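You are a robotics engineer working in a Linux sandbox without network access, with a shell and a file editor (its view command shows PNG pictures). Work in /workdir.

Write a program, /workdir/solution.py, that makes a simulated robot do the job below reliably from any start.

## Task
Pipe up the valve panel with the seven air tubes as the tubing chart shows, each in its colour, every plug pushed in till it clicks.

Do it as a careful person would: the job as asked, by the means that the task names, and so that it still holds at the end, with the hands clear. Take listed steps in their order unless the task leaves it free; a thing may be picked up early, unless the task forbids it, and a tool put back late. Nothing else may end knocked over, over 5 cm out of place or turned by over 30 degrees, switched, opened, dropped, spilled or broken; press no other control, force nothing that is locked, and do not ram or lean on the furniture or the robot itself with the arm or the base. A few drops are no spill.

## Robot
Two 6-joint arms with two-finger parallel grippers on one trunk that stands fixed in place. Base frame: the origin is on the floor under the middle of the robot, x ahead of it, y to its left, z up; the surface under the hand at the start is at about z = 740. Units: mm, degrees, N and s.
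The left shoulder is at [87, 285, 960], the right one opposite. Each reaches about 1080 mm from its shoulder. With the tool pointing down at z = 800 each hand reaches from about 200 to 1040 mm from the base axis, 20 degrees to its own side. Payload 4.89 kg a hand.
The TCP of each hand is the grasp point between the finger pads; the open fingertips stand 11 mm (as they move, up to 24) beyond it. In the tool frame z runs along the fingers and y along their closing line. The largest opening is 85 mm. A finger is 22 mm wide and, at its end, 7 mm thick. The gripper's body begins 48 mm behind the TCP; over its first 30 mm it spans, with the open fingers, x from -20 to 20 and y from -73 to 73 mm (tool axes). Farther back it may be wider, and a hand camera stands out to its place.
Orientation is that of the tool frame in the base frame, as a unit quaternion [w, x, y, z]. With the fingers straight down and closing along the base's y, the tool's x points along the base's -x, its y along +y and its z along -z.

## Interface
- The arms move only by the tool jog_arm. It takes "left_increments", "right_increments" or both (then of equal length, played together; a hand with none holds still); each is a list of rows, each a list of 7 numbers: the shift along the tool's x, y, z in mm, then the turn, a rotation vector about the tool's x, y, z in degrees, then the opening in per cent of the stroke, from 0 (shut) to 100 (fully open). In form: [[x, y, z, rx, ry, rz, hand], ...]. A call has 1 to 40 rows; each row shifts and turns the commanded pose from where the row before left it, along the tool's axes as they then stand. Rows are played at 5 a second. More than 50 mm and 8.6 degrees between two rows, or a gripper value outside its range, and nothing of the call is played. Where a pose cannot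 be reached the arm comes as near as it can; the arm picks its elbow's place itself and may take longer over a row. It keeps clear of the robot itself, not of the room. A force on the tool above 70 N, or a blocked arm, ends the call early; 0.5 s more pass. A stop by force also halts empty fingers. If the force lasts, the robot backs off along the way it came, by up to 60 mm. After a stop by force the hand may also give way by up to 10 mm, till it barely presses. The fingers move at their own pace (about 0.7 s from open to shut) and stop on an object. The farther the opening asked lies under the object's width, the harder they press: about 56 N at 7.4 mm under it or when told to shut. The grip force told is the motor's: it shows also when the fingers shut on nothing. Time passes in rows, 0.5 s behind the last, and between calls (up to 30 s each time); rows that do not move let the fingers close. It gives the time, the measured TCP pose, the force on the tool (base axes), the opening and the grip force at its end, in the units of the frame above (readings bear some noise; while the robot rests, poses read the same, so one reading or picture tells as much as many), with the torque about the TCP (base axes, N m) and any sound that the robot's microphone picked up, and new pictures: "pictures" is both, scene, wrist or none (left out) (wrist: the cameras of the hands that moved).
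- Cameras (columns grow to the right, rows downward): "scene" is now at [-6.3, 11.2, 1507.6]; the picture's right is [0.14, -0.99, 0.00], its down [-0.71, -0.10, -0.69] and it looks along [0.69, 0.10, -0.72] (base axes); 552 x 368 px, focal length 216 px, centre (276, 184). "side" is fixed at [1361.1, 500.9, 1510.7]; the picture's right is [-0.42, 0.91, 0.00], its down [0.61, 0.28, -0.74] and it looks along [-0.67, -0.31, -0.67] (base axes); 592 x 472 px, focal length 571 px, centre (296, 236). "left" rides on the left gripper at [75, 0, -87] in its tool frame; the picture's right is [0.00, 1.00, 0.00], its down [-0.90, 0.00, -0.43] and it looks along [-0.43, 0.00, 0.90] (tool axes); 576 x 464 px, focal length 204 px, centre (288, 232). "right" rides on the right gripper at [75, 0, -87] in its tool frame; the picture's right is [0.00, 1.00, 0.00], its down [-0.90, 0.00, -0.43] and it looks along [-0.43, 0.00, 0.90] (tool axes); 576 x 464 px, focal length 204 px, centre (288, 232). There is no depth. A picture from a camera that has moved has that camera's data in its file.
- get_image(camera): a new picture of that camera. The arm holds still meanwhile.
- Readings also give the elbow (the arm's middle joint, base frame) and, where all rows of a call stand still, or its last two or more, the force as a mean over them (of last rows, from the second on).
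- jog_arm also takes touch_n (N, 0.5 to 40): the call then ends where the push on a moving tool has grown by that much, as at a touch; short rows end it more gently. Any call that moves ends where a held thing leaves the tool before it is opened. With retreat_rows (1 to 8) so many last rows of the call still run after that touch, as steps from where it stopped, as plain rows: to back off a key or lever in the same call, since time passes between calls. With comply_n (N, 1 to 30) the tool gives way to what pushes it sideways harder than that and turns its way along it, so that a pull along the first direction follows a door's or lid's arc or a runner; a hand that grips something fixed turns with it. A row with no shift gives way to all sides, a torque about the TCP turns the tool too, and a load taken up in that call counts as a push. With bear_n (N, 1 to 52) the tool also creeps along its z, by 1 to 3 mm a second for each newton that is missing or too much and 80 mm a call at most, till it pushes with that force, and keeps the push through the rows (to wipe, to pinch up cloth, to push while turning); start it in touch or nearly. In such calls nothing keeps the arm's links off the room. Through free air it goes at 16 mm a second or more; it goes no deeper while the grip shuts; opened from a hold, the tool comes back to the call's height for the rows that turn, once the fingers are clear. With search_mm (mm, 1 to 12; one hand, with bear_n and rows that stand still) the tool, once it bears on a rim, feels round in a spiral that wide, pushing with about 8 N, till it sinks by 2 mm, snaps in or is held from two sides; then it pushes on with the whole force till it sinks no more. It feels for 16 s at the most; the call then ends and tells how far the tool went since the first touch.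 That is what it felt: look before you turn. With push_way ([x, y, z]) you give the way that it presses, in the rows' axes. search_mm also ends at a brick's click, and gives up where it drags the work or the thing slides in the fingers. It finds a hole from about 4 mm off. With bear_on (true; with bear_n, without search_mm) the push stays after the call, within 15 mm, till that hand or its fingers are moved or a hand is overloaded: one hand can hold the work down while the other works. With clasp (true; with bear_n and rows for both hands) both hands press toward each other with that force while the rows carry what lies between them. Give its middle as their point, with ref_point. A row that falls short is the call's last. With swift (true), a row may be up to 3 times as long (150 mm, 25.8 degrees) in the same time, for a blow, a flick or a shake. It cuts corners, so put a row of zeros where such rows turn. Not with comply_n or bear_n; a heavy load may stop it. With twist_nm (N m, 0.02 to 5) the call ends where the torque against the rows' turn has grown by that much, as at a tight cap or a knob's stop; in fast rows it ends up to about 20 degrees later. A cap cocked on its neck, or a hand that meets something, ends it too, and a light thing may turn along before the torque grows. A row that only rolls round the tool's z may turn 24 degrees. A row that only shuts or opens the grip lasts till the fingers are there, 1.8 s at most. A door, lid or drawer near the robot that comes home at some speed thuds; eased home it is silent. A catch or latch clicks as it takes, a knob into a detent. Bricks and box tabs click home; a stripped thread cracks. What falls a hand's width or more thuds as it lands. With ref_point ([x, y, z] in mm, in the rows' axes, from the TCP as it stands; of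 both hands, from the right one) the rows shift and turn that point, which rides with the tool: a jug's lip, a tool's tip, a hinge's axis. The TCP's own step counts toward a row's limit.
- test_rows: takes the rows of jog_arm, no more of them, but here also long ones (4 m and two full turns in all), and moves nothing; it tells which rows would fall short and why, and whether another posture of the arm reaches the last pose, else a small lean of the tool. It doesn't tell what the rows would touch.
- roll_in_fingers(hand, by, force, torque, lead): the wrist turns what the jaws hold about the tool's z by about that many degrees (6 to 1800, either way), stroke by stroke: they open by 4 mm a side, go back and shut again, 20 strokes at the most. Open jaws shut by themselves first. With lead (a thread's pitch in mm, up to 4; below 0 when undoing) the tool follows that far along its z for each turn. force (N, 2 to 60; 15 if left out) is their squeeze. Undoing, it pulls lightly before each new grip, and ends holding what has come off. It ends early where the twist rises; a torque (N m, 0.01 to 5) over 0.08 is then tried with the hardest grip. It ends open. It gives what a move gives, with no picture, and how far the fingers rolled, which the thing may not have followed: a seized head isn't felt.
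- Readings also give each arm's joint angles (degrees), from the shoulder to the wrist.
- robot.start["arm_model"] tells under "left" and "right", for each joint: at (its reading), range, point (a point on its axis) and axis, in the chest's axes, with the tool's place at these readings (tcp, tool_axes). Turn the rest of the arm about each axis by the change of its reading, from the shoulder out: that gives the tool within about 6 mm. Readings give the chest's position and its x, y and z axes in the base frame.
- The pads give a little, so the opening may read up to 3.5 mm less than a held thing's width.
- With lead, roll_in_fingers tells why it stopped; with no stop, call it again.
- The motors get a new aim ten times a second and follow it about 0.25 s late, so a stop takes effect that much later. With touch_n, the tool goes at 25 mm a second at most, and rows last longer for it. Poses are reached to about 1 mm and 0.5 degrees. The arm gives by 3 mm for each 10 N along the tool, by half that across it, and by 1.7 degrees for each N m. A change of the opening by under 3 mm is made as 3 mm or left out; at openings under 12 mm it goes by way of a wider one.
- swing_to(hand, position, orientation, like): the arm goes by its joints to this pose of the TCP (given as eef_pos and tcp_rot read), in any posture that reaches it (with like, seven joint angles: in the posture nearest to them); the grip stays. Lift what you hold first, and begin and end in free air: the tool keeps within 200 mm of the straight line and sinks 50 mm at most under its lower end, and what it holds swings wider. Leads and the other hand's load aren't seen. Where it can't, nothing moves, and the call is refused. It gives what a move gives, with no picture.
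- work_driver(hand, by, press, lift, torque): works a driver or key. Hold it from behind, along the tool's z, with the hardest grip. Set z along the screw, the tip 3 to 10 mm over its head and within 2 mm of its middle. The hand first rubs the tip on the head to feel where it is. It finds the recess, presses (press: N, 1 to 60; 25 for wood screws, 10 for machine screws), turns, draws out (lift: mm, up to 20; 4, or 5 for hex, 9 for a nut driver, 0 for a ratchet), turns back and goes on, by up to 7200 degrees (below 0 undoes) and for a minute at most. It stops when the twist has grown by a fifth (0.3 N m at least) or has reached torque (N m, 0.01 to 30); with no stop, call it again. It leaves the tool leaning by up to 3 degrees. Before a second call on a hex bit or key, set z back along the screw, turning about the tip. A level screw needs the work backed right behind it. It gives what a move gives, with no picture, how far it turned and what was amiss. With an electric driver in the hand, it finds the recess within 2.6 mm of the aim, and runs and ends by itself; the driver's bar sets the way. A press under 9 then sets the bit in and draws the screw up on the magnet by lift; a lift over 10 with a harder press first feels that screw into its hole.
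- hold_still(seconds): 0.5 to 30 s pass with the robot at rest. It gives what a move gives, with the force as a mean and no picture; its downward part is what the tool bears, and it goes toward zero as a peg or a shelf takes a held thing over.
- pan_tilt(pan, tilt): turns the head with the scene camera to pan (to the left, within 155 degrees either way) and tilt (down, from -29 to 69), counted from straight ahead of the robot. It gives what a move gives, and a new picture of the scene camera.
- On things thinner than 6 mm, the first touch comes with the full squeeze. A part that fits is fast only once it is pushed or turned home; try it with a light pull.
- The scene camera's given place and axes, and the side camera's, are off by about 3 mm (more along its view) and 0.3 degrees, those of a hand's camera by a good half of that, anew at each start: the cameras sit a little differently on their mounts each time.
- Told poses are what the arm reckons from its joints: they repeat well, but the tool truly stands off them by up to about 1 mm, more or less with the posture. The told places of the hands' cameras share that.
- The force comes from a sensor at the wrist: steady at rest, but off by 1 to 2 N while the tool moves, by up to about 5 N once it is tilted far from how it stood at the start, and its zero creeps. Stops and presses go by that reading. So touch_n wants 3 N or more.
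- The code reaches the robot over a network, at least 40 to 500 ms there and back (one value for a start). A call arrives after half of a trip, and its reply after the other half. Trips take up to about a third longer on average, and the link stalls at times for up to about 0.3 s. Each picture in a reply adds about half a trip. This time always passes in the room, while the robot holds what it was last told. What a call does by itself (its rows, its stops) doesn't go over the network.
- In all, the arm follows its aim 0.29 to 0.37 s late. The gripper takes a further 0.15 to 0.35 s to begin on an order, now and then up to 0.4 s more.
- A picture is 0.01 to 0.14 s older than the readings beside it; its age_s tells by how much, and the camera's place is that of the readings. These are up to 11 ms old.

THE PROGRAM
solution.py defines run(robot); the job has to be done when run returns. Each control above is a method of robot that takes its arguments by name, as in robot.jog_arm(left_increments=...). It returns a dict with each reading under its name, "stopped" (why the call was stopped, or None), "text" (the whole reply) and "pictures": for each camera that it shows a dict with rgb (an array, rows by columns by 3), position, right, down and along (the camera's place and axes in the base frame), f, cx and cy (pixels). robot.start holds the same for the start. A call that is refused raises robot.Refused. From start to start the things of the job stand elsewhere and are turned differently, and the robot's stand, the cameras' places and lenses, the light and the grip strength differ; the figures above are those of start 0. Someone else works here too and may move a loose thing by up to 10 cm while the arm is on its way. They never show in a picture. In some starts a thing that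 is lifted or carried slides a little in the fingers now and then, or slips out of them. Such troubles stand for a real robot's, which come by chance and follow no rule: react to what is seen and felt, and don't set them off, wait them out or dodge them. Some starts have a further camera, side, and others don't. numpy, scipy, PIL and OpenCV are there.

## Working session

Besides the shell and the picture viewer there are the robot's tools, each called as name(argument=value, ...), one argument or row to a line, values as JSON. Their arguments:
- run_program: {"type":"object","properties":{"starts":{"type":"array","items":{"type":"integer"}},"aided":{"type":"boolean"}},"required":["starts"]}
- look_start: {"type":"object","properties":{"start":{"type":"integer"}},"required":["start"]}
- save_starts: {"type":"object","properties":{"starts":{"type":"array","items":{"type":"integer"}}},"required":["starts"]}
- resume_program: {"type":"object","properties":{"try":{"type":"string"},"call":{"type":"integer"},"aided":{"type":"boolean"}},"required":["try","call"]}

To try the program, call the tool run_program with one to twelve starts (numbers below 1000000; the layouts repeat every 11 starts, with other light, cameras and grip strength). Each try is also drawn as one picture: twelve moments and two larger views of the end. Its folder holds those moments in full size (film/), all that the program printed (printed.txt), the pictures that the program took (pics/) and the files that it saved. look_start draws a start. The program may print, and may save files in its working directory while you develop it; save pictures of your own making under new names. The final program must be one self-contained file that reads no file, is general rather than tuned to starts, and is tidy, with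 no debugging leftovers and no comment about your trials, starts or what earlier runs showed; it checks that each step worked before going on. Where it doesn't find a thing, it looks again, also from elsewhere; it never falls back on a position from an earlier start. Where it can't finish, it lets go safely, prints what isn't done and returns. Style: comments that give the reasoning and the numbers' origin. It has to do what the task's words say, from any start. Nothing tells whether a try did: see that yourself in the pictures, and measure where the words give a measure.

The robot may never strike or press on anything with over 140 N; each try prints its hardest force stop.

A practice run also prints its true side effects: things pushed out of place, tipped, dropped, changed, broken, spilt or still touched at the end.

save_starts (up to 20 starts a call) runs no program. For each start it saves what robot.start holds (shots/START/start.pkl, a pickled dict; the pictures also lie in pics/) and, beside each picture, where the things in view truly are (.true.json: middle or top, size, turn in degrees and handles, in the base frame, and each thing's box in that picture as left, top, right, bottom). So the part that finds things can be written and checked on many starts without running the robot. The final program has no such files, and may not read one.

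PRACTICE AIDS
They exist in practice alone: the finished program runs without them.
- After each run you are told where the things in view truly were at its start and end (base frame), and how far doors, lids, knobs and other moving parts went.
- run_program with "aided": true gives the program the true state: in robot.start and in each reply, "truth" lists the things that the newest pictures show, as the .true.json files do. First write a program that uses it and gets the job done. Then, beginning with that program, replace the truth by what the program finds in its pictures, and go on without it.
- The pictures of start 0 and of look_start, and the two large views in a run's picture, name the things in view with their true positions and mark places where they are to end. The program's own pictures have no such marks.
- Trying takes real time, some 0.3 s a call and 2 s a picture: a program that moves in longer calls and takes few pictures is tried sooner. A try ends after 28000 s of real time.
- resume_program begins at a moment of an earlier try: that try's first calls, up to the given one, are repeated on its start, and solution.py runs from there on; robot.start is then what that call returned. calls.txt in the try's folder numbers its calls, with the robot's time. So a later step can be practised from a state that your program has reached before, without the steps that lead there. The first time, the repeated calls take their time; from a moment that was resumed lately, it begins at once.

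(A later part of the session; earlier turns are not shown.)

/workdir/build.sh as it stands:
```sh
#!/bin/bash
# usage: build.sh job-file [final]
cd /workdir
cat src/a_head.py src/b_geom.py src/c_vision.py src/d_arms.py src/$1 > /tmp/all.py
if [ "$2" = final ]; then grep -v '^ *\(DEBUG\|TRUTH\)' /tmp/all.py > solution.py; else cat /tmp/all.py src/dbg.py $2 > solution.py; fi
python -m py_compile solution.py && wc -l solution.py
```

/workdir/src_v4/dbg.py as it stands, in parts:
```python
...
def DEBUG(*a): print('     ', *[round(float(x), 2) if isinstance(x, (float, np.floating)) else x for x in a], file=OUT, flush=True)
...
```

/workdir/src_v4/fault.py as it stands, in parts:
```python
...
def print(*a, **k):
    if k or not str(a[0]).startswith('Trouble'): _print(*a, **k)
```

run_program(
  starts=[41,42,43,44,45,46,47,48,49,50,51],
)

```text
start 41: the program ran to its end; ended at 820 s after 284 calls; force stops 0; side effects: none; picture: runs/036_start41/film.png
truly, at the start (base frame, mm): black air tube middle [700.0, 105.0, 743.0]; black tube plug middle [689.0, 271.0, 746.0], turned -107.0 degrees; black tube plug middle [712.0, -62.0, 746.0], turned -33.0 degrees; blue air tube middle [721.0, 196.0, 743.0]; blue tube plug middle [730.0, 363.0, 746.0], turned 152.0 degrees; blue tube plug middle [719.0, 29.0, 746.0], turned 9.0 degrees; yellow air tube middle [671.0, -204.0, 743.0]; yellow tube plug middle [677.0, -37.0, 746.0], turned -21.0 degrees; yellow tube plug middle [664.0, -370.0, 746.0], turned -166.0 degrees; blue air tube middle [658.0, 278.0, 743.0]; blue tube plug middle [683.0, 443.0, 746.0], turned -163.0 degrees; blue tube plug middle [638.0, 112.0, 746.0], turned -23.0 degrees; yellow air tube middle [710.0, -301.0, 743.0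]; yellow tube plug middle [689.0, -135.0, 746.0], turned -11.0 degrees; yellow tube plug middle [731.0, -466.0, 746.0], turned -157.0 degrees; blue air tube middle [618.0, 205.0, 743.0]
truly, at the end (base frame, mm): black air tube middle [837.0, 112.0, 871.0]; black tube plug middle [812.0, 159.0, 798.0], turned -106.0 degrees; black tube plug middle [788.0, 82.0, 794.0], turned -151.0 degrees; blue air tube middle [858.0, 77.0, 870.0]; blue tube plug middle [858.0, 142.0, 800.0], turned -81.0 degrees; blue tube plug middle [788.0, 47.0, 802.0], turned -158.0 degrees; yellow air tube middle [855.0, -108.0, 871.0]; yellow tube plug middle [788.0, -55.0, 802.0], turned -26.0 degrees; yellow tube plug middle [858.0, -182.0, 800.0], turned -102.0 degrees; blue air tube middle [847.0, -68.0, 876.0]; blue tube plug middle [788.0, -21.0, 802.0], turned -32.0 degrees; blue tube plug middle [858.0, -148.0, 800.0], turned -100.0 degrees; yellow air tube middle [853.0, 32.0, 868.0]; yellow tube plug middle [788.0, 12.0, 802.0], turned 19.0 degrees; yellow tube plug middle [858.0, 108.0, 800.0], turned 89.0 degrees; blue air tube middle [861.0, -62.0, 867.0]
All seven tubes are in; every plug has clicked.

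start 42: the program ran to its end; ended at 962 s after 285 calls; force stops 0; side effects: none; picture: runs/036_start42/film.png
truly, at the start (base frame, mm): black air tube middle [752.0, 309.0, 743.0]; black tube plug middle [750.0, 476.0, 746.0], turned -33.0 degrees; black tube plug middle [774.0, 144.0, 746.0], turned -93.0 degrees; blue air tube middle [721.0, 223.0, 747.0]; blue tube plug middle [814.0, 358.0, 746.0], turned 137.0 degrees; blue tube plug middle [680.0, 65.0, 746.0], turned -4.0 degrees; yellow air tube middle [756.0, -201.0, 745.0]; yellow tube plug middle [736.0, -35.0, 746.0], turned -18.0 degrees; yellow tube plug middle [757.0, -366.0, 746.0], turned -170.0 degrees; blue air tube middle [712.0, 219.0, 743.0]; blue tube plug middle [690.0, 384.0, 746.0], turned -60.0 degrees; blue tube plug middle [741.0, 54.0, 746.0], turned -16.0 degrees; yellow air tube middle [732.0, -193.0, 743.0]; yellow tube plug middle [778.0, -34.0, 746.0], turned -12.0 degrees; yellow tube plug middle [696.0, -355.0, 746.0], turned -176.0 degrees; blue air tube middle [658.0, 340.0, 743.0]
truly, at the end (base frame, mm): black air tube middle [887.0, 160.0, 870.0]; black tube plug middle [862.0, 209.0, 798.0], turned -106.0 degrees; black tube plug middle [838.0, 132.0, 794.0], turned -152.0 degrees; blue air tube middle [904.0, 132.0, 875.0]; blue tube plug middle [908.0, 192.0, 800.0], turned -130.0 degrees; blue tube plug middle [838.0, 96.0, 802.0], turned -110.0 degrees; yellow air tube middle [898.0, 84.0, 872.0]; yellow tube plug middle [908.0, 158.0, 800.0], turned -87.0 degrees; yellow tube plug middle [838.0, 62.0, 802.0], turned -161.0 degrees; blue air tube middle [908.0, -9.0, 872.0]; blue tube plug middle [908.0, 47.0, 800.0], turned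 -79.0 degrees; blue tube plug middle [838.0, -39.0, 802.0], turned -154.0 degrees; yellow air tube middle [904.0, -60.0, 874.0]; yellow tube plug middle [838.0, -6.0, 802.0], turned -28.0 degrees; yellow tube plug middle [908.0, -133.0, 800.0], turned -100.0 degrees; blue air tube middle [895.0, -20.0, 878.0]
All seven tubes are in; every plug has clicked.

start 43: the program ran to its end; ended at 825 s after 286 calls; force stops 0; side effects: none; picture: runs/036_start43/film.png
truly, at the start (base frame, mm): black air tube middle [748.0, 372.0, 743.0]; black tube plug middle [746.0, 539.0, 746.0], turned -92.0 degrees; black tube plug middle [750.0, 205.0, 746.0], turned -24.0 degrees; blue air tube middle [775.0, 259.0, 743.0]; blue tube plug middle [786.0, 426.0, 746.0], turned -61.0 degrees; blue tube plug middle [769.0, 93.0, 746.0], turned -12.0 degrees; yellow air tube middle [732.0, -155.0, 743.0]; yellow tube plug middle [745.0, 11.0, 746.0], turned -23.0 degrees; yellow tube plug middle [719.0, -322.0, 746.0], turned -168.0 degrees; blue air tube middle [699.0, 362.0, 743.0]; blue tube plug middle [712.0, 528.0, 746.0], turned -158.0 degrees; blue tube plug middle [687.0, 195.0, 746.0], turned -18.0 degrees; yellow air tube middle [690.0, -117.0, 743.0]; yellow tube plug middle [698.0, 50.0, 746.0], turned -21.0 degrees; yellow tube plug middle [681.0, -284.0, 746.0], turned -167.0 degrees; blue air tube middle [654.0, 340.0, 743.0]
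truly, at the end (base frame, mm): black air tube middle [887.0, 209.0, 870.0]; black tube plug middle [838.0, 181.0, 794.0], turned 33.0 degrees; black tube plug middle [862.0, 259.0, 798.0], turned 69.0 degrees; blue air tube middle [897.0, 31.0, 876.0]; blue tube plug middle [838.0, 79.0, 802.0], turned -35.0 degrees; blue tube plug middle [908.0, -48.0, 800.0], turned -98.0 degrees; yellow air tube middle [899.0, 133.0, 871.0]; yellow tube plug middle [908.0, 208.0, 800.0], turned -91.0 degrees; yellow tube plug middle [838.0, 113.0, 802.0], turned -160.0 degrees; blue air tube middle [908.0, 179.0, 871.0]; blue tube plug middle [838.0, 146.0, 802.0], turned 29.0 degrees; blue tube plug middle [908.0, 242.0, 800.0], turned 95.0 degrees; yellow air tube middle [905.0, -9.0, 872.0]; yellow tube plug middle [838.0, 45.0, 802.0], turned -26.0 degrees; yellow tube plug middle [908.0, -83.0, 800.0], turned -102.0 degrees; blue air tube middle [910.0, 38.0, 868.0]
All seven tubes are in; every plug has clicked.

start 44: the program ran to its end; ended at 862 s after 294 calls; force stops 0; side effects: none; picture: runs/036_start44/film.png
truly, at the start (base frame, mm): black air tube middle [722.0, 300.0, 743.0]; black tube plug middle [713.0, 467.0, 746.0], turned 160.0 degrees; black tube plug middle [724.0, 133.0, 746.0], turned -57.0 degrees; blue air tube middle [711.0, 389.0, 746.0]; blue tube plug middle [785.0, 539.0, 746.0], turned 154.0 degrees; blue tube plug middle [654.0, 233.0, 746.0], turned -16.0 degrees; yellow air tube middle [703.0, -27.0, 743.0]; yellow tube plug middle [676.0, 138.0, 747.0], turned -175.0 degrees; yellow tube plug middle [731.0, -192.0, 746.0], turned 10.0 degrees; blue air tube middle [681.0, 399.0, 744.0]; blue tube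 plug middle [647.0, 563.0, 746.0], turned 3.0 degrees; blue tube plug middle [726.0, 239.0, 750.0], turned -57.0 degrees; yellow air tube middle [692.0, -207.0, 743.0]; yellow tube plug middle [720.0, -42.0, 746.0], turned -101.0 degrees; yellow tube plug middle [665.0, -372.0, 746.0], turned -162.0 degrees; blue air tube middle [707.0, 235.0, 747.0]
truly, at the end (base frame, mm): black air tube middle [837.0, 210.0, 870.0]; black tube plug middle [812.0, 259.0, 798.0], turned -106.0 degrees; black tube plug middle [788.0, 181.0, 794.0], turned -153.0 degrees; blue air tube middle [862.0, 34.0, 864.0]; blue tube plug middle [788.0, 11.0, 802.0], turned -12.0 degrees; blue tube plug middle [858.0, 97.0, 800.0], turned 139.0 degrees; yellow air tube middle [858.0, 147.0, 872.0]; yellow tube plug middle [858.0, 208.0, 800.0], turned -109.0 degrees; yellow tube plug middle [788.0, 113.0, 802.0], turned -128.0 degrees; blue air tube middle [849.0, 31.0, 875.0]; blue tube plug middle [788.0, 79.0, 802.0], turned -35.0 degrees; blue tube plug middle [858.0, -48.0, 800.0], turned -96.0 degrees; yellow air tube middle [856.0, -7.0, 871.0]; yellow tube plug middle [788.0, 45.0, 802.0], turned -24.0 degrees; blue air tube middle [848.0, 170.0, 875.0]; blue tube plug middle [858.0, 241.0, 800.0], turned -33.0 degrees
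All seven tubes are in; every plug has clicked.

start 45: the program ran to its end; ended at 895 s after 293 calls; force stops 0; side effects: none; picture: runs/036_start45/film.png
truly, at the start (base frame, mm): black air tube middle [673.0, 137.0, 743.0]; black tube plug middle [673.0, 304.0, 746.0], turned -93.0 degrees; black tube plug middle [673.0, -30.0, 746.0], turned -24.0 degrees; blue air tube middle [640.0, 191.0, 743.0]; blue tube plug middle [648.0, 358.0, 746.0], turned -156.0 degrees; blue tube plug middle [632.0, 24.0, 746.0], turned -16.0 degrees; yellow air tube middle [674.0, -300.0, 743.0]; yellow tube plug middle [631.0, -139.0, 746.0], turned 5.0 degrees; yellow tube plug middle [723.0, -460.0, 746.0], turned -155.0 degrees; blue air tube middle [587.0, 164.0, 743.0]; blue tube plug middle [590.0, 331.0, 746.0], turned -154.0 degrees; blue tube plug middle [584.0, -3.0, 746.0], turned -15.0 degrees; yellow air tube middle [595.0, -214.0, 743.0]; yellow tube plug middle [626.0, -50.0, 746.0], turned -24.0 degrees; yellow tube plug middle [564.0, -378.0, 746.0], turned -179.0 degrees; blue air tube middle [553.0, 196.0, 743.0]
truly, at the end (base frame, mm): black air tube middle [785.0, 60.0, 871.0]; black tube plug middle [762.0, 109.0, 798.0], turned -109.0 degrees; black tube plug middle [738.0, 32.0, 794.0], turned -152.0 degrees; blue air tube middle [797.0, -120.0, 877.0]; blue tube plug middle [738.0, -71.0, 802.0], turned -33.0 degrees; blue tube plug middle [808.0, -198.0, 800.0], turned -98.0 degrees; yellow air tube middle [802.0, -18.0, 868.0]; yellow tube plug middle [738.0, -37.0, 802.0], turned 21.0 degrees; yellow tube plug middle [808.0, 57.0, 800.0], turned 88.0 degrees; blue air tube middle [808.0, 28.0, 872.0];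 blue tube plug middle [808.0, 92.0, 800.0], turned -82.0 degrees; blue tube plug middle [738.0, -4.0, 802.0], turned -158.0 degrees; yellow air tube middle [814.0, -157.0, 841.0]; yellow tube plug middle [808.0, -87.0, 800.0], turned -86.0 degrees; yellow tube plug middle [738.0, -173.0, 802.0], turned -150.0 degrees; blue air tube middle [809.0, -114.0, 869.0]
All seven tubes are in; every plug has clicked.

start 46: the program ran to its end; ended at 853 s after 287 calls; force stops 0; side effects: none; picture: runs/036_start46/film.png
truly, at the start (base frame, mm): black air tube middle [670.0, 137.0, 743.0]; black tube plug middle [669.0, 304.0, 746.0], turned -150.0 degrees; black tube plug middle [671.0, -30.0, 746.0], turned -149.0 degrees; blue air tube middle [617.0, 90.0, 743.0]; blue tube plug middle [612.0, 257.0, 746.0], turned -151.0 degrees; blue tube plug middle [624.0, -77.0, 746.0], turned -12.0 degrees; yellow air tube middle [675.0, -348.0, 743.0]; yellow tube plug middle [666.0, -181.0, 746.0], turned -5.0 degrees; yellow tube plug middle [682.0, -514.0, 746.0], turned -151.0 degrees; blue air tube middle [660.0, 200.0, 743.0]; blue tube plug middle [657.0, 367.0, 746.0], turned -165.0 degrees; blue tube plug middle [656.0, 33.0, 746.0], turned -7.0 degrees; yellow air tube middle [627.0, -245.0, 743.0]; yellow tube plug middle [584.0, -84.0, 746.0], turned 4.0 degrees; yellow tube plug middle [665.0, -408.0, 746.0], turned -127.0 degrees; blue air tube middle [559.0, 168.0, 743.0]
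truly, at the end (base frame, mm): black air tube middle [787.0, 10.0, 870.0]; black tube plug middle [762.0, 59.0, 798.0], turned -107.0 degrees; black tube plug middle [738.0, -18.0, 794.0], turned -151.0 degrees; blue air tube middle [810.0, -163.0, 869.0]; blue tube plug middle [808.0, -103.0, 800.0], turned -82.0 degrees; blue tube plug middle [738.0, -189.0, 802.0], turned -154.0 degrees; yellow air tube middle [803.0, -208.0, 873.0]; yellow tube plug middle [738.0, -155.0, 802.0], turned -29.0 degrees; yellow tube plug middle [808.0, -282.0, 800.0], turned -102.0 degrees; blue air tube middle [809.0, -23.0, 870.0]; blue tube plug middle [808.0, 42.0, 800.0], turned -82.0 degrees; blue tube plug middle [738.0, -53.0, 802.0], turned -157.0 degrees; yellow air tube middle [799.0, -66.0, 872.0]; yellow tube plug middle [808.0, 8.0, 800.0], turned -88.0 degrees; yellow tube plug middle [738.0, -88.0, 802.0], turned -159.0 degrees; blue air tube middle [796.0, -170.0, 878.0]
All seven tubes are in; every plug has clicked.

start 47: the program ran to its end; ended at 913 s after 280 calls; force stops 0; side effects: none; picture: runs/036_start47/film.png
truly, at the start (base frame, mm): black air tube middle [719.0, 320.0, 743.0]; black tube plug middle [740.0, 485.0, 746.0], turned -100.0 degrees; black tube plug middle [699.0, 154.0, 746.0], turned -31.0 degrees; blue air tube middle [678.0, 369.0, 743.0]; blue tube plug middle [689.0, 536.0, 746.0], turned -157.0 degrees; blue tube plug middle [667.0, 202.0, 746.0], turned -18.0 degrees; yellow air tube middle [706.0, -190.0, 743.0]; yellow tube plug middle [678.0, -25.0, 746.0], turned -3.0 degrees; yellow tube plug middle [734.0, -354.0, 746.0], turned -159.0 degrees; blue air tube middle [618.0, 262.0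, 743.0]; blue tube plug middle [622.0, 429.0, 746.0], turned 171.0 degrees; blue tube plug middle [607.0, 96.0, 746.0], turned 166.0 degrees; yellow air tube middle [649.0, -21.0, 743.0]; yellow tube plug middle [661.0, 145.0, 746.0], turned -116.0 degrees; yellow tube plug middle [635.0, -188.0, 746.0], turned -172.0 degrees; blue air tube middle [601.0, 321.0, 743.0]
truly, at the end (base frame, mm): black air tube middle [836.0, 213.0, 871.0]; black tube plug middle [788.0, 182.0, 794.0], turned 31.0 degrees; black tube plug middle [812.0, 259.0, 798.0], turned 69.0 degrees; blue air tube middle [856.0, 179.0, 873.0]; blue tube plug middle [858.0, 242.0, 800.0], turned -81.0 degrees; blue tube plug middle [788.0, 147.0, 802.0], turned -155.0 degrees; yellow air tube middle [854.0, -8.0, 872.0]; yellow tube plug middle [788.0, 45.0, 802.0], turned -25.0 degrees; yellow tube plug middle [858.0, -82.0, 800.0], turned -102.0 degrees; blue air tube middle [848.0, 30.0, 877.0]; blue tube plug middle [788.0, 79.0, 802.0], turned -33.0 degrees; blue tube plug middle [858.0, -48.0, 800.0], turned -99.0 degrees; yellow air tube middle [865.0, -7.0, 842.0]; yellow tube plug middle [858.0, 63.0, 800.0], turned -87.0 degrees; yellow tube plug middle [788.0, -23.0, 802.0], turned -147.0 degrees; blue air tube middle [860.0, 38.0, 869.0]
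All seven tubes are in; every plug has clicked.

start 48: the program ran to its end; ended at 841 s after 283 calls; force stops 0; side effects: none; picture: runs/036_start48/film.png
truly, at the start (base frame, mm): black air tube middle [629.0, 116.0, 743.0]; black tube plug middle [639.0, 283.0, 746.0], turned -96.0 degrees; black tube plug middle [620.0, -50.0, 746.0], turned -27.0 degrees; blue air tube middle [676.0, 168.0, 743.0]; blue tube plug middle [687.0, 335.0, 746.0], turned -157.0 degrees; blue tube plug middle [665.0, 2.0, 746.0], turned -17.0 degrees; yellow air tube middle [661.0, -279.0, 743.0]; yellow tube plug middle [672.0, -113.0, 746.0], turned -8.0 degrees; yellow tube plug middle [655.0, -446.0, 746.0], turned -179.0 degrees; blue air tube middle [590.0, 189.0, 743.0]; blue tube plug middle [584.0, 356.0, 746.0], turned -151.0 degrees; blue tube plug middle [597.0, 22.0, 746.0], turned -11.0 degrees; yellow air tube middle [646.0, -219.0, 743.0]; yellow tube plug middle [649.0, -53.0, 746.0], turned -8.0 degrees; yellow tube plug middle [625.0, -385.0, 746.0], turned -82.0 degrees; blue air tube middle [545.0, 132.0, 743.0]
truly, at the end (base frame, mm): black air tube middle [786.0, 61.0, 871.0]; black tube plug middle [762.0, 109.0, 798.0], turned -108.0 degrees; black tube plug middle [738.0, 31.0, 794.0], turned -154.0 degrees; blue air tube middle [807.0, 26.0, 872.0]; blue tube plug middle [808.0, 91.0, 800.0], turned -83.0 degrees; blue tube plug middle [738.0, -4.0, 802.0], turned -158.0 degrees; yellow air tube middle [800.0, -16.0, 871.0]; yellow tube plug middle [808.0, 58.0, 800.0], turned -88.0 degrees; yellow tube plug middle [738.0, -37.0, 802.0], turned -155.0 degrees; blue air tube middle [796.0, -121.0, 878.0]; blue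 tube plug middle [738.0, -71.0, 802.0], turned -32.0 degrees; blue tube plug middle [808.0, -198.0, 800.0], turned -98.0 degrees; yellow air tube middle [803.0, -160.0, 873.0]; yellow tube plug middle [738.0, -105.0, 802.0], turned -27.0 degrees; yellow tube plug middle [808.0, -232.0, 800.0], turned -101.0 degrees; blue air tube middle [809.0, -114.0, 870.0]
All seven tubes are in; every plug has clicked.

start 49: the program ran to its end; ended at 909 s after 299 calls; force stops 1, the hardest at 70 N; side effects: none; picture: runs/036_start49/film.png
truly, at the start (base frame, mm): black air tube middle [753.0, 18.0, 745.0]; black tube plug middle [757.0, 184.0, 746.0], turned 2.0 degrees; black tube plug middle [738.0, -149.0, 746.0], turned 177.0 degrees; blue air tube middle [766.0, 156.0, 744.0]; blue tube plug middle [759.0, 323.0, 746.0], turned 0.0 degrees; blue tube plug middle [765.0, -10.0, 746.0], turned 177.0 degrees; yellow air tube middle [693.0, -336.0, 745.0]; yellow tube plug middle [723.0, -177.0, 746.0], turned -26.0 degrees; yellow tube plug middle [735.0, -491.0, 746.0], turned -145.0 degrees; blue air tube middle [748.0, 80.0, 743.0]; blue tube plug middle [793.0, 241.0, 746.0], turned -43.0 degrees; blue tube plug middle [705.0, -81.0, 746.0], turned -47.0 degrees; yellow air tube middle [761.0, -375.0, 744.0]; yellow tube plug middle [734.0, -211.0, 746.0], turned -160.0 degrees; yellow tube plug middle [785.0, -540.0, 746.0], turned 6.0 degrees; blue air tube middle [690.0, 185.0, 743.0]
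truly, at the end (base frame, mm): black air tube middle [863.0, 3.0, 882.0]; black tube plug middle [862.0, 59.0, 798.0], turned 43.0 degrees; black tube plug middle [838.0, -18.0, 794.0], turned 50.0 degrees; blue air tube middle [903.0, -19.0, 875.0]; blue tube plug middle [908.0, 42.0, 800.0], turned 68.0 degrees; blue tube plug middle [838.0, -54.0, 802.0], turned 58.0 degrees; yellow air tube middle [916.0, -206.0, 843.0]; yellow tube plug middle [908.0, -137.0, 800.0], turned -26.0 degrees; yellow tube plug middle [838.0, -223.0, 802.0], turned 154.0 degrees; blue air tube middle [912.0, -165.0, 866.0]; blue tube plug middle [908.0, -104.0, 800.0], turned -85.0 degrees; blue tube plug middle [838.0, -189.0, 802.0], turned -154.0 degrees; yellow air tube middle [903.0, -207.0, 873.0]; yellow tube plug middle [908.0, -282.0, 800.0], turned 79.0 degrees; yellow tube plug middle [838.0, -155.0, 802.0], turned 154.0 degrees; blue air tube middle [897.0, -169.0, 877.0]
Trouble with the tube for AIR OUT: stopped in row 1 (left hand): the held thing left the tool; the commanded pose is now the measured one.
All seven tubes are in; every plug has clicked.

start 50: the program ran to its end; ended at 810 s after 282 calls; force stops 0; side effects: none; picture: runs/036_start50/film.png
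truly, at the start (base frame, mm): black air tube middle [776.0, 264.0, 743.0]; black tube plug middle [780.0, 431.0, 746.0], turned -94.0 degrees; black tube plug middle [773.0, 97.0, 746.0], turned -25.0 degrees; blue air tube middle [733.0, 297.0, 743.0]; blue tube plug middle [738.0, 464.0, 746.0], turned -155.0 degrees; blue tube plug middle [728.0, 130.0, 746.0], turned -15.0 degrees; yellow air tube middle [755.0, -222.0, 743.0]; yellow tube plug middle [728.0, -57.0, 746.0], turned 6.0 degrees; yellow tube plug middle [781.0, -387.0, 746.0], turned -174.0 degrees; blue air tube middle [688.0, 327.0, 743.0]; blue tube plug middle [698.0, 494.0, 746.0], turned -157.0 degrees; blue tube plug middle [678.0, 161.0, 746.0], turned -17.0 degrees; yellow air tube middle [761.0, -162.0, 744.0]; yellow tube plug middle [759.0, 5.0, 746.0], turned 1.0 degrees; yellow tube plug middle [733.0, -324.0, 746.0], turned 162.0 degrees; blue air tube middle [644.0, 261.0, 743.0]
truly, at the end (base frame, mm): black air tube middle [886.0, 159.0, 870.0]; black tube plug middle [862.0, 209.0, 798.0], turned -109.0 degrees; black tube plug middle [838.0, 132.0, 794.0], turned -150.0 degrees; blue air tube middle [898.0, -19.0, 876.0]; blue tube plug middle [838.0, 29.0, 802.0], turned -31.0 degrees; blue tube plug middle [908.0, -98.0, 800.0], turned -99.0 degrees; yellow air tube middle [901.0, 83.0, 869.0]; yellow tube plug middle [838.0, 63.0, 802.0], turned 19.0 degrees; yellow tube plug middle [908.0, 158.0, 800.0], turned 88.0 degrees; blue air tube middle [905.0, 129.0, 874.0]; blue tube plug middle [908.0, 192.0, 800.0], turned -82.0 degrees; blue tube plug middle [838.0, 97.0, 802.0], turned -155.0 degrees; yellow air tube middle [905.0, -57.0, 871.0]; yellow tube plug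 middle [838.0, -5.0, 802.0], turned 15.0 degrees; yellow tube plug middle [908.0, -132.0, 800.0], turned -139.0 degrees; blue air tube middle [911.0, -15.0, 866.0]
All seven tubes are in; every plug has clicked.

start 51: the program ran to its end; ended at 901 s after 279 calls; force stops 0; side effects: none; picture: runs/036_start51/film.png
truly, at the start (base frame, mm): black air tube middle [703.0, 164.0, 744.0]; black tube plug middle [664.0, 325.0, 747.0], turned -68.0 degrees; black tube plug middle [721.0, -2.0, 746.0], turned 2.0 degrees; blue air tube middle [685.0, 245.0, 743.0]; blue tube plug middle [699.0, 412.0, 746.0], turned -8.0 degrees; blue tube plug middle [674.0, 78.0, 746.0], turned -27.0 degrees; yellow air tube middle [675.0, -238.0, 743.0]; yellow tube plug middle [685.0, -71.0, 746.0], turned -22.0 degrees; yellow tube plug middle [664.0, -405.0, 746.0], turned -167.0 degrees; blue air tube middle [637.0, 234.0, 743.0]; blue tube plug middle [637.0, 401.0, 746.0], turned -153.0 degrees; blue tube plug middle [637.0, 67.0, 746.0], turned -14.0 degrees; yellow air tube middle [633.0, -224.0, 743.0]; yellow tube plug middle [634.0, -57.0, 746.0], turned -19.0 degrees; yellow tube plug middle [632.0, -391.0, 746.0], turned -164.0 degrees; blue air tube middle [594.0, 210.0, 743.0]
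truly, at the end (base frame, mm): black air tube middle [838.0, 110.0, 869.0]; black tube plug middle [812.0, 159.0, 798.0], turned -106.0 degrees; black tube plug middle [788.0, 82.0, 794.0], turned -152.0 degrees; blue air tube middle [856.0, 79.0, 873.0]; blue tube plug middle [858.0, 142.0, 800.0], turned -84.0 degrees; blue tube plug middle [788.0, 47.0, 802.0], turned -154.0 degrees; yellow air tube middle [863.0, -108.0, 840.0]; yellow tube plug middle [788.0, -123.0, 802.0], turned 32.0 degrees; yellow tube plug middle [858.0, -37.0, 800.0], turned 88.0 degrees; blue air tube middle [848.0, -69.0, 876.0]; blue tube plug middle [788.0, -21.0, 802.0], turned -32.0 degrees; blue tube plug middle [858.0, -148.0, 800.0], turned -98.0 degrees; yellow air tube middle [848.0, 34.0, 872.0]; yellow tube plug middle [858.0, 108.0, 800.0], turned -88.0 degrees; yellow tube plug middle [788.0, 13.0, 802.0], turned -160.0 degrees; blue air tube middle [861.0, -64.0, 866.0]
All seven tubes are in; every plug has clicked.
```

```bash
cd /workdir && md5sum solution.py && ls runs/036_start49 runs/036_start49/film | head -50; cat runs/036_start49/printed.txt; grep -n -i 'stop\|force' runs/036_start49/calls.txt | head -20; tail -3 runs/036_start49/calls.txt | cut -c1-250
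```

```text
da70a5dc954e0fc8b7f3f3e18644c5eb  solution.py
runs/036_start49:
calls.txt
film
film.png
pics
printed.txt
solution.py

runs/036_start49/film:
00_0s.png
01_40s.png
02_73s.png
03_119s.png
04_156s.png
05_219s.png
06_277s.png
07_393s.png
08_500s.png
09_692s.png
10_814s.png
11_909s.png
Trouble with the tube for AIR OUT: stopped in row 1 (left hand): the held thing left the tool; the commanded pose is now the measured one.
All seven tubes are in; every plug has clicked.
297 902.7 s jog_arm
298 904.1 s jog_arm
299 908.7 s jog_arm
```

View /workdir/runs/036_start49/film.png

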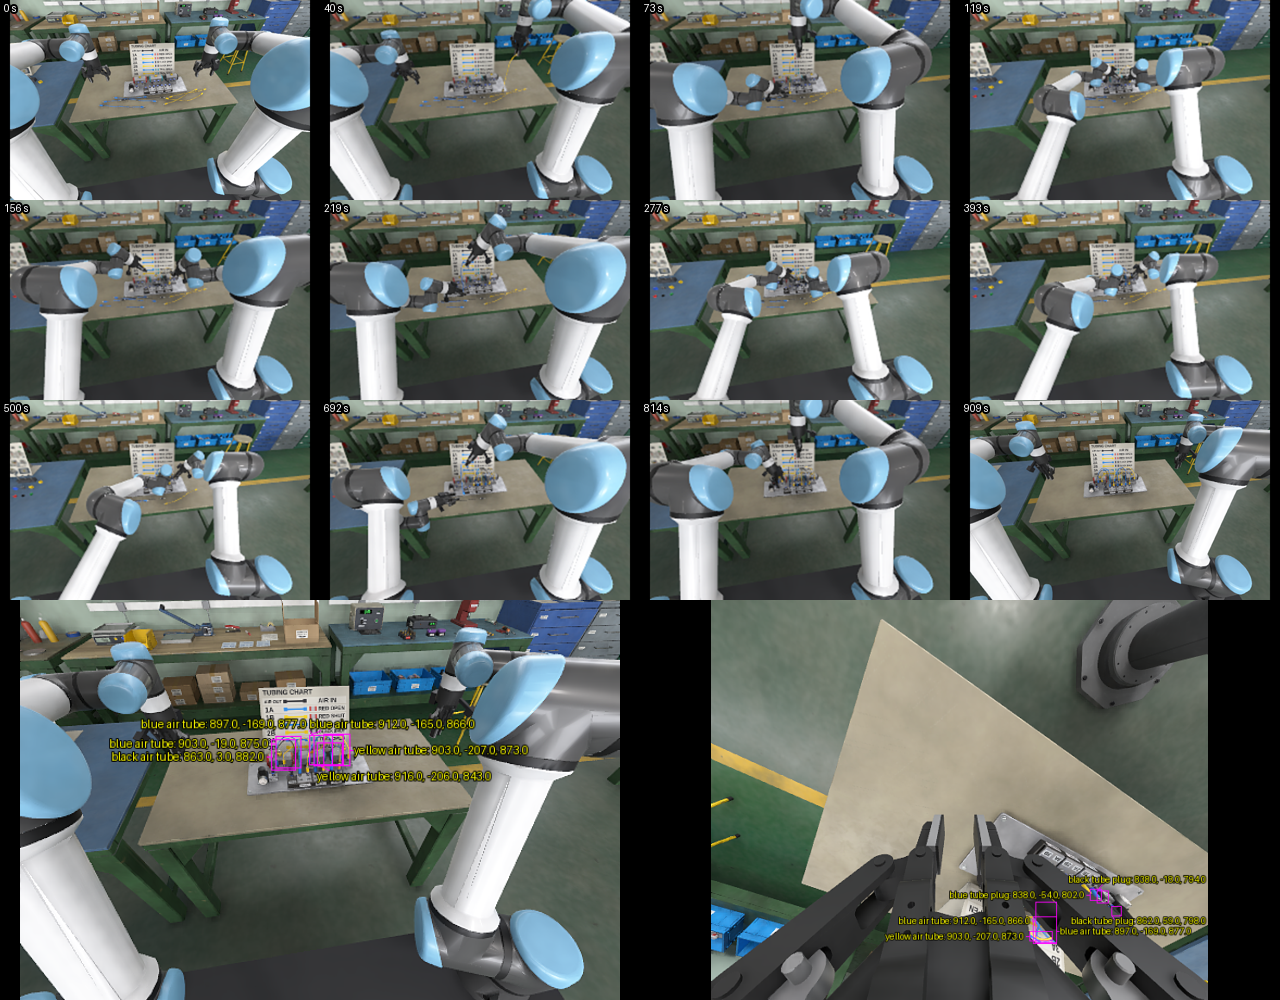

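```bash
cd /workdir && sed -n 236,299p runs/036_start49/calls.txt | awk '{printf "%s %s %s | ", $1,$2,$4} END{print ""}'; ls runs/036_start49/pics | grep png | tail -42 | tr '\n' ' '; cat runs/036_start49/pics/$(ls runs/036_start49/pics | grep json | tail -1) | head -c 600
```

```text
236 709.4 jog_arm | 237 715.8 jog_arm | 238 717.1 jog_arm | 239 725.4 jog_arm | 240 726.5 jog_arm | 241 733.7 jog_arm | 242 736.2 jog_arm | 243 738.8 jog_arm | 244 741.6 jog_arm | 245 744.2 jog_arm | 246 746.8 jog_arm | 247 747.9 jog_arm | 248 749.8 jog_arm | 249 758.5 jog_arm | 250 759.7 jog_arm | 251 764.1 jog_arm | 252 766.6 jog_arm | 253 771.3 jog_arm | 254 772.4 jog_arm | 255 775.4 jog_arm | 256 777.7 jog_arm | 257 778.4 jog_arm | 258 780.7 jog_arm | 259 782.1 jog_arm | 260 786.9 jog_arm | 261 789.3 jog_arm | 262 794.9 jog_arm | 263 796.0 jog_arm | 264 798.9 jog_arm | 265 801.4 jog_arm | 266 802.7 jog_arm | 267 807.3 jog_arm | 268 809.3 jog_arm | 269 814.3 jog_arm | 270 816.1 jog_arm | 271 817.9 jog_arm | 272 818.0 get_image | 273 821.3 jog_arm | 274 823.1 jog_arm | 275 825.4 jog_arm | 276 830.4 jog_arm | 277 831.9 jog_arm | 278 833.3 jog_arm | 279 838.1 jog_arm | 280 839.9 jog_arm | 281 841.7 jog_arm | 282 841.8 get_image | 283 846.4 jog_arm | 284 848.2 jog_arm | 285 849.8 jog_arm | 286 853.4 jog_arm | 287 860.2 jog_arm | 288 861.4 jog_arm | 289 872.8 jog_arm | 290 874.0 jog_arm | 291 881.9 jog_arm | 292 884.5 jog_arm | 293 887.2 jog_arm | 294 889.8 jog_arm | 295 892.6 jog_arm | 296 894.0 jog_arm | 297 902.7 jog_arm | 298 904.1 jog_arm | 299 908.7 jog_arm | 
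226_left.png 229_left.png 233_right.png 234_right.png 235_right.png 236_right.png 239_right.png 242_left.png 242_right.png 254_left.png 254_right.png 256_left.png 264_right.png 265_right.png 266_right.png 267_right.png 270_right.png 275_left.png 276_left.png 277_left.png 278_left.png 281_left.png 283_left.png 283_right.png 298_left.png 298_right.png 300_left.png 308_left.png 308_right.png 310_right.png 317_left.png 319_left.png 320_left.png 321_left.png 324_left.png 328_right.png 329_right.png 330_right.png 331_right.png 334_right.png 336_left.png 336_right.png {"position": [717.0, -17.3, 875.2], "right": [-0.0074, 1.0, 0.0018], "down": [0.4904, 0.002, 0.8714], "along": [0.8714, 0.0072, -0.4904], "f": 204.5, "cx": 288.0, "cy": 232.0, "age_s": 0.086}
```

```bash
cd /workdir && cat > src/quiet.py <<'E'

def DEBUG_SIDE(robot): pass
_run2 = run
def run(robot):
    _run2(robot)
    seen = {}
    for cam in ('scene', 'side', 'left', 'right'):
        try: o = robot.get_image(camera=cam)
        except Exception: continue
        for t in o.get('truth', []):
            if 'plug' in t['name']: seen[(t['name'], tuple(np.round(t['centre'])))] = t.get('tilt')
    for k, v in sorted(seen.items()): DEBUG('END', k[0], np.array(k[1]), v)
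E
./build.sh e_job.py src/quiet.py
```

```text
1136 solution.py
```

run_program(
  starts=[49],
  aided=true,
)

```text
start 49: the program ran to its end; ended at 915 s after 300 calls; force stops 0; side effects: none; picture: runs/037_start49/film.png
truly, at the start (base frame, mm): black air tube middle [753.0, 18.0, 745.0]; black tube plug middle [757.0, 184.0, 746.0], turned 2.0 degrees; black tube plug middle [738.0, -149.0, 746.0], turned 177.0 degrees; blue air tube middle [766.0, 156.0, 744.0]; blue tube plug middle [759.0, 323.0, 746.0], turned 0.0 degrees; blue tube plug middle [765.0, -10.0, 746.0], turned 177.0 degrees; yellow air tube middle [693.0, -336.0, 745.0]; yellow tube plug middle [723.0, -177.0, 746.0], turned -26.0 degrees; yellow tube plug middle [735.0, -491.0, 746.0], turned -145.0 degrees; blue air tube middle [748.0, 80.0, 743.0]; blue tube plug middle [793.0, 241.0, 746.0], turned -43.0 degrees; blue tube plug middle [705.0, -81.0, 746.0], turned -47.0 degrees; yellow air tube middle [761.0, -375.0, 744.0]; yellow tube plug middle [734.0, -211.0, 746.0], turned -160.0 degrees; yellow tube plug middle [785.0, -540.0, 746.0], turned 6.0 degrees; blue air tube middle [690.0, 185.0, 743.0]
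truly, at the end (base frame, mm): black air tube middle [883.0, 14.0, 874.0]; black tube plug middle [862.0, 59.0, 798.0], turned 52.0 degrees; black tube plug middle [838.0, -18.0, 794.0], turned 46.0 degrees; blue air tube middle [900.0, -170.0, 875.0]; blue tube plug middle [838.0, -121.0, 802.0], turned 12.0 degrees; blue tube plug middle [908.0, -248.0, 800.0], turned -147.0 degrees; yellow air tube middle [916.0, -206.0, 843.0]; yellow tube plug middle [908.0, -137.0, 800.0], turned -29.0 degrees; yellow tube plug middle [838.0, -223.0, 802.0], turned 152.0 degrees; blue air tube middle [911.0, -164.0, 867.0]; blue tube plug middle [908.0, -103.0, 800.0], turned -83.0 degrees; blue tube plug middle [838.0, -189.0, 802.0], turned -153.0 degrees; yellow air tube middle [905.0, -207.0, 872.0]; yellow tube plug middle [908.0, -282.0, 800.0], turned 78.0 degrees; yellow tube plug middle [838.0, -155.0, 802.0], turned 149.0 degrees; blue air tube middle [907.0, -20.0, 873.0]
All seven tubes are in; every plug has clicked.
```

```bash
cd /workdir && cp final_v1.py solution.py && awk '/=====.*black/{f=1} f' runs/037_start49/debug.txt | grep -v 'lying\|truth\|inhand' | cut -c1-150 | head -75; grep -c . runs/037_start49/debug.txt; diff <(awk '{print $1,$4}' runs/036_start49/calls.txt) <(awk '{print $1,$4}' runs/037_start49/calls.txt) | head -5
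```

```text
      ===== black [('AIR OUT', -85, 33), ('AIR IN', 0, 35)]
#256 796.1 choose:682 L [737.5 186.4 987.3] err [ 0.1 -0.3  0.8] az 0 ln 5.0 bk 0 F [0.4, 0.0, -0.5] gap 22.3  
#256 796.1 choose:682 R [ 737.6 -392.1  990.3] err [-0.6  0.6  1.7] az 0 ln 5.1 bk -0 F [-0.4, 0.7, -0.3] gap 22.3  
#257 798.6 pick:723 R [ 718.7 -532.7  989.9] err [-0.1  0.   1.3] az 30 ln -0.1 bk -0 F [0.0, 0.6, -0.2] gap 22.3  
#259 804.2 pick:726 L [745.2 180.  833.8] err [ 0.6 -0.2  0.8] az -97 ln 0.0 bk 0 F [-0.3, -0.4, 0.1] gap 22.3  
#260 807.2 pick:727 L [744.5 180.1 780.6] err [-0.1 -0.1 -0.4] az -97 ln 0.0 bk 0 F [-0.3, -0.3, 0.5] gap 22.3  
#261 809.5 pick:729 L [744.8 180.2 764.3] err [0.2 0.  5.3] az -98 ln -0.0 bk 0 F [-1.0, -0.2, 0.8] gap 19.1  stopped in row 8 (left hand): TOUCH; the
#262 811.1 pick:730 L [744.8 180.2 764.5] err [0.  0.  0.2] az -98 ln -0.0 bk 0 F [-0.4, -0.3, 0.4] gap 12.8  
#263 815.8 pick:739 L [ 697.6   11.5 1147.6] err [ 0.  -0.1 -0.4] az -97 ln -0.0 bk 0 F [-0.1, -0.2, -1.0] gap 12.8  
#264 816.8 take_tube:832 L [ 697.2   27.7 1158.5] err [ 0.3 -0.3 -0.1] az -90 ln -0.0 bk 0 F [-0.2, -0.7, -0.7] gap 12.8  
#265 821.8 sight_hanging:753 R [719.4 -90.5 938.8] err [1.6 0.4 0.2] az 112 ln 25.0 bk 0 F [-0.4, 0.9, 0.4] gap 85.3  
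#266 823.6 sight_hanging:753 R [693.8 -94.7 939.3] err [0.5 0.2 0.7] az 86 ln 24.9 bk 0 F [-0.2, 1.0, 0.6] gap 85.3  
#267 825.4 sight_hanging:753 R [669.9 -87.1 939. ] err [0.3 0.7 0.4] az 60 ln 25.0 bk 0 F [-0.9, 0.6, 1.0] gap 85.3  
      hanging 0.97 [696.4 -39.  860.1] [  1.   -1.4 -57.3] discord 0.1 least 0.92 drift 0.16
#269 829.8 take_hanging:806 R [673.  -79.2 878.6] err [ 0.2  0.  -0.4] az 60 ln 34.3 bk -2 F [-1.5, 0.2, 2.0] gap 45.2  
#270 831.4 take_hanging:807 R [693.4 -44.3 878.7] err [ 0.7  0.2 -0.3] az 60 ln 34.3 bk -2 F [-1.8, 0.1, 1.7] gap 45.2  
#271 833.1 take_hanging:808 R [693.3 -44.4 878.7] err [ 0.3  0.  -0.2] az 60 ln 34.3 bk -2 F [-1.6, 0.0, 1.5] gap 12.8  
#272 838.1 take_tube:849 L [690.8  10.1 855.3] err [-0.9  0.1  0.7] az -60 ln 74.9 bk -0 F [1.7, 1.7, -0.7] gap 12.8  
#272 838.1 take_tube:849 R [ 693.7  -45.8 1104.1] err [-0.5  0.2 -0.2] az 60 ln 35.0 bk -0 F [-1.6, 0.3, 0.8] gap 12.8  
#273 839.7 let_go:819 L [691.8  10.1 855.3] err [0.4 0.  0.4] az -60 ln 74.9 bk -0 F [1.6, 1.7, -1.0] gap 49.9  
#274 841.1 let_go:820 L [658.9  65.9 865.1] err [ 0.2 -0.4  0.2] az -60 ln 75.0 bk -0 F [1.7, 0.8, -1.4] gap 49.9  
#275 845.9 sight_hanging:753 L [717.7  50.6 936.1] err [-0.4 -0.4 -0.4] az -112 ln 24.9 bk 0 F [-0.9, -0.1, -0.9] gap 84.7  
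#276 847.7 sight_hanging:753 L [693.5  55.1 937. ] err [-0.2  0.2  0.5] az -86 ln 25.0 bk -0 F [-0.3, -0.3, -0.5] gap 84.7  
#277 849.5 sight_hanging:753 L [669.7  47.7 936.9] err [-0.3  0.1  0.4] az -60 ln 25.1 bk -0 F [0.6, 0.2, -0.6] gap 84.7  
      hanging 0.77 [698.2   1.5 854.4] [  1.6  -8.5 -56.6] discord 0.84 least 0.61 drift 0.18
#279 853.1 take_hanging:806 L [674.5  44.3 872.4] err [ 0.1 -0.2  0.1] az -60 ln 41.2 bk -3 F [0.4, 0.4, -0.4] gap 44.7  
#280 854.8 take_hanging:807 L [694.5  10.2 871.9] err [ 0.1  0.3 -0.4] az -60 ln 41.2 bk -3 F [0.1, 0.6, -1.2] gap 44.7  
#281 856.6 take_hanging:808 L [694.4  10.4 872.1] err [-0.   0.4 -0. ] az -60 ln 41.1 bk -3 F [0.3, 0.4, -0.9] gap 12.8  
#282 859.8 plug_in:865 L [735.   97.5 887.7] err [-0.1 -0.4 -0.4] az -85 ln 33.0 bk 0 F [-0.3, -0.6, -1.1] gap 12.8  
#282 859.8 plug_in:865 R [703.8  15.2 885.1] err [ 0.  -0.2 -0.4] az 0 ln 35.1 bk 0 F [-1.5, -0.9, 1.1] gap 12.8  
#283 866.4 plug_in:868 L [859.9  65.2 847. ] err [-1.  -0.  -1.1] az -85 ln 33.0 bk 0 F [-0.9, 0.2, -1.3] gap 12.8  
#283 866.4 plug_in:868 R [829.5 -18.3 844. ] err [-0.1 -1.1 -1.5] az 0 ln 35.1 bk 0 F [-2.0, -0.9, 0.7] gap 12.8  
      collar left None
      collar right [-0.7 -0.2  0. ]
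#284 867.6 holes:902 L [860.1  65.3 845. ] err [-0.8  0.1 -0.1] az -85 ln 33.0 bk 0 F [-0.6, 0.2, -0.7] gap 12.8  
#285 877.4 holes:904 L [862.2  65.9 828.9] err [0. 0. 0.] az -84 ln 33.0 bk -1 F [-1.0, 0.3, 0.5] gap 12.8  stopped in row 2 (left hand): it sank and 
      probe left 0 depth 9.15 sunk 4.4
#286 878.5 holes:902 R [830.4 -18.6 841.4] err [ 0.1 -1.2 -1.1] az 0 ln 35.1 bk 0 F [-1.7, -0.9, 0.4] gap 12.8  
#287 886.3 holes:904 R [833.5 -17.9 827.5] err [0. 0. 0.] az -0 ln 35.4 bk 0 F [-1.7, -1.0, 2.3] gap 12.8  stopped in row 2 (right hand): it sank and 
      probe right 0 depth 7.96 sunk 7.3
#288 888.9 press:918 L [861.8  66.7 823. ] err [0. 0. 0.] az -84 ln 33.9 bk -0 F [-3.6, -0.2, 32.9] gap 12.8 snap 
      push left 34 depth 15.05 snap
#289 891.7 press:928 L [861.8  65.9 823.1] err [0. 0. 0.] az -84 ln 32.9 bk -0 F [2.7, -1.5, 3.5] gap 12.8  
#290 894.2 press:918 R [832.4 -17.9 820.6] err [0. 0. 0.] az 0 ln 36.9 bk 1 F [-3.9, -2.0, 32.3] gap 12.8 snap 
      push right 34 depth 14.86 snap
#291 897.0 press:928 R [832.9 -17.7 820.7] err [0. 0. 0.] az -0 ln 35.9 bk 0 F [-0.8, -0.2, 3.4] gap 12.8  
#292 898.8 withdraw:956 L [861.7  65.9 823.1] err [-0.1  0.   0. ] az -84 ln 32.9 bk -0 F [-0.2, 0.2, -0.5] gap 22.3  
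#292 898.8 withdraw:956 R [832.3 -17.9 819.8] err [-0.6 -0.2 -0.9] az -0 ln 35.7 bk 0 F [-1.4, -0.8, 0.7] gap 22.3  
#294 908.7 withdraw:963 L [851.9 170.2 983.7] err [ 1.1 -0.8 -2.8] az -84 ln 32.8 bk -1 F [-0.2, -0.4, -0.9] gap 22.3  
#294 908.7 withdraw:963 R [712.9 -19.4 986.9] err [ 1.4 -0.6 -1.7] az -0 ln 35.7 bk 0 F [-1.6, -0.9, 0.2] gap 22.3  
#295 909.7 withdraw:963 L [850.7 171.1 987.1] err [-0.1  0.1  0.6] az -84 ln 32.9 bk -0 F [-0.1, -0.4, -1.1] gap 22.3  
#295 909.7 withdraw:963 R [711.9 -19.1 987.8] err [ 0.4 -0.3 -0.8] az -0 ln 35.7 bk 0 F [-1.8, -0.9, 0.2] gap 22.3  
#296 914.3 stand_back:1033 L [ 716.5  326.4 1026.5] err [-0.8 -0.2  0. ] az -30 ln 0.1 bk 0 F [0.4, -0.6, -0.5] gap 22.3  
#296 914.3 stand_back:1033 R [ 719.6 -532.6 1027.4] err [ 0.8  0.1 -1.2] az 30 ln 0.1 bk 0 F [-0.5, 0.4, -0.7] gap 22.3  
      END black tube plug [838. -18. 794.] 2
      END black tube plug [862.  59. 798.] 1
      END blue tube plug [ 838. -189.  802.] 1
      END blue tube plug [ 838. -121.  802.] 1
      END blue tube plug [ 908. -248.  800.] 0
      END blue tube plug [ 908. -103.  800.] 1
      END yellow tube plug [ 838. -223.  802.] 0
      END yellow tube plug [ 838. -155.  802.] 1
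      END yellow tube plug [ 908. -282.  800.] 1
      END yellow tube plug [ 908. -137.  800.] 0
493
63,64c63,64
< 63 get_image
< 64 jog_arm
---
> 63 jog_arm
```

```bash
cd /workdir && cat > probe.py <<'E'
import numpy as np
def run(robot):
    s = robot.start
    print({k: v for k, v in s.items() if k in ('time','stopped','heard','left_eef_pos','left_contact_force','left_finger_gap','left_gripper_force','left_ft_torque')})
    o = robot.get_image(camera='left')
    for t in o.get('truth', []):
        if 'black' in t['name']: print(t['name'], t['centre'], t.get('tilt'))
E
cp probe.py solution.py
```

```text
(no output)
```

resume_program(
  try="036_start49",
  call=257,
  aided=true,
)

```text
start 49: the program ran to its end; ended at 778 s after 1 calls; force stops 1, the hardest at 70 N; side effects: air line black a a is still touched; picture: runs/038_start49/film.png
truly, at the start (base frame, mm): black air tube middle [753.0, 18.0, 745.0]; black tube plug middle [757.0, 184.0, 746.0], turned 2.0 degrees; black tube plug middle [738.0, -149.0, 746.0], turned 177.0 degrees; blue air tube middle [766.0, 156.0, 744.0]; blue tube plug middle [759.0, 323.0, 746.0], turned 0.0 degrees; blue tube plug middle [765.0, -10.0, 746.0], turned 177.0 degrees; yellow air tube middle [693.0, -336.0, 745.0]; yellow tube plug middle [723.0, -177.0, 746.0], turned -26.0 degrees; yellow tube plug middle [735.0, -491.0, 746.0], turned -145.0 degrees; blue air tube middle [748.0, 80.0, 743.0]; blue tube plug middle [793.0, 241.0, 746.0], turned -43.0 degrees; blue tube plug middle [705.0, -81.0, 746.0], turned -47.0 degrees; yellow air tube middle [761.0, -375.0, 744.0]; yellow tube plug middle [734.0, -211.0, 746.0], turned -160.0 degrees; yellow tube plug middle [785.0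, -540.0, 746.0], turned 6.0 degrees; blue air tube middle [690.0, 185.0, 743.0]
truly, at the end (base frame, mm): black air tube middle [733.0, 20.0, 745.0]; black tube plug middle [745.0, 186.0, 746.0], turned -7.0 degrees; black tube plug middle [728.0, -147.0, 747.0], turned -179.0 degrees; blue air tube middle [903.0, -19.0, 875.0]; blue tube plug middle [908.0, 42.0, 800.0], turned 68.0 degrees; blue tube plug middle [838.0, -54.0, 802.0], turned 58.0 degrees; yellow air tube middle [916.0, -206.0, 843.0]; yellow tube plug middle [908.0, -137.0, 800.0], turned -26.0 degrees; yellow tube plug middle [838.0, -223.0, 802.0], turned 154.0 degrees; blue air tube middle [912.0, -165.0, 866.0]; blue tube plug middle [908.0, -104.0, 800.0], turned -85.0 degrees; blue tube plug middle [838.0, -189.0, 802.0], turned -154.0 degrees; yellow air tube middle [903.0, -207.0, 873.0]; yellow tube plug middle [908.0, -282.0, 800.0], turned 79.0 degrees; yellow tube plug middle [838.0, -155.0, 802.0], turned 154.0 degrees; blue air tube middle [897.0, -169.0, 877.0]
{'stopped': 'stopped in row 1 (left hand): the held thing left the tool; the commanded pose is now the measured one', 'time': 778.4, 'left_eef_pos': [744.4, 179.7, 764.6], 'left_contact_force': [-1.3, -0.2, 1.7], 'left_ft_torque': [0.05, 0.02, 0.01], 'left_finger_gap': 12.8, 'left_gripper_force': 21.1}
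black air tube [733.0, 20.0, 745.0] None
black tube plug [745.0, 186.0, 746.0] 90
black tube plug [728.0, -147.0, 747.0] 90
```

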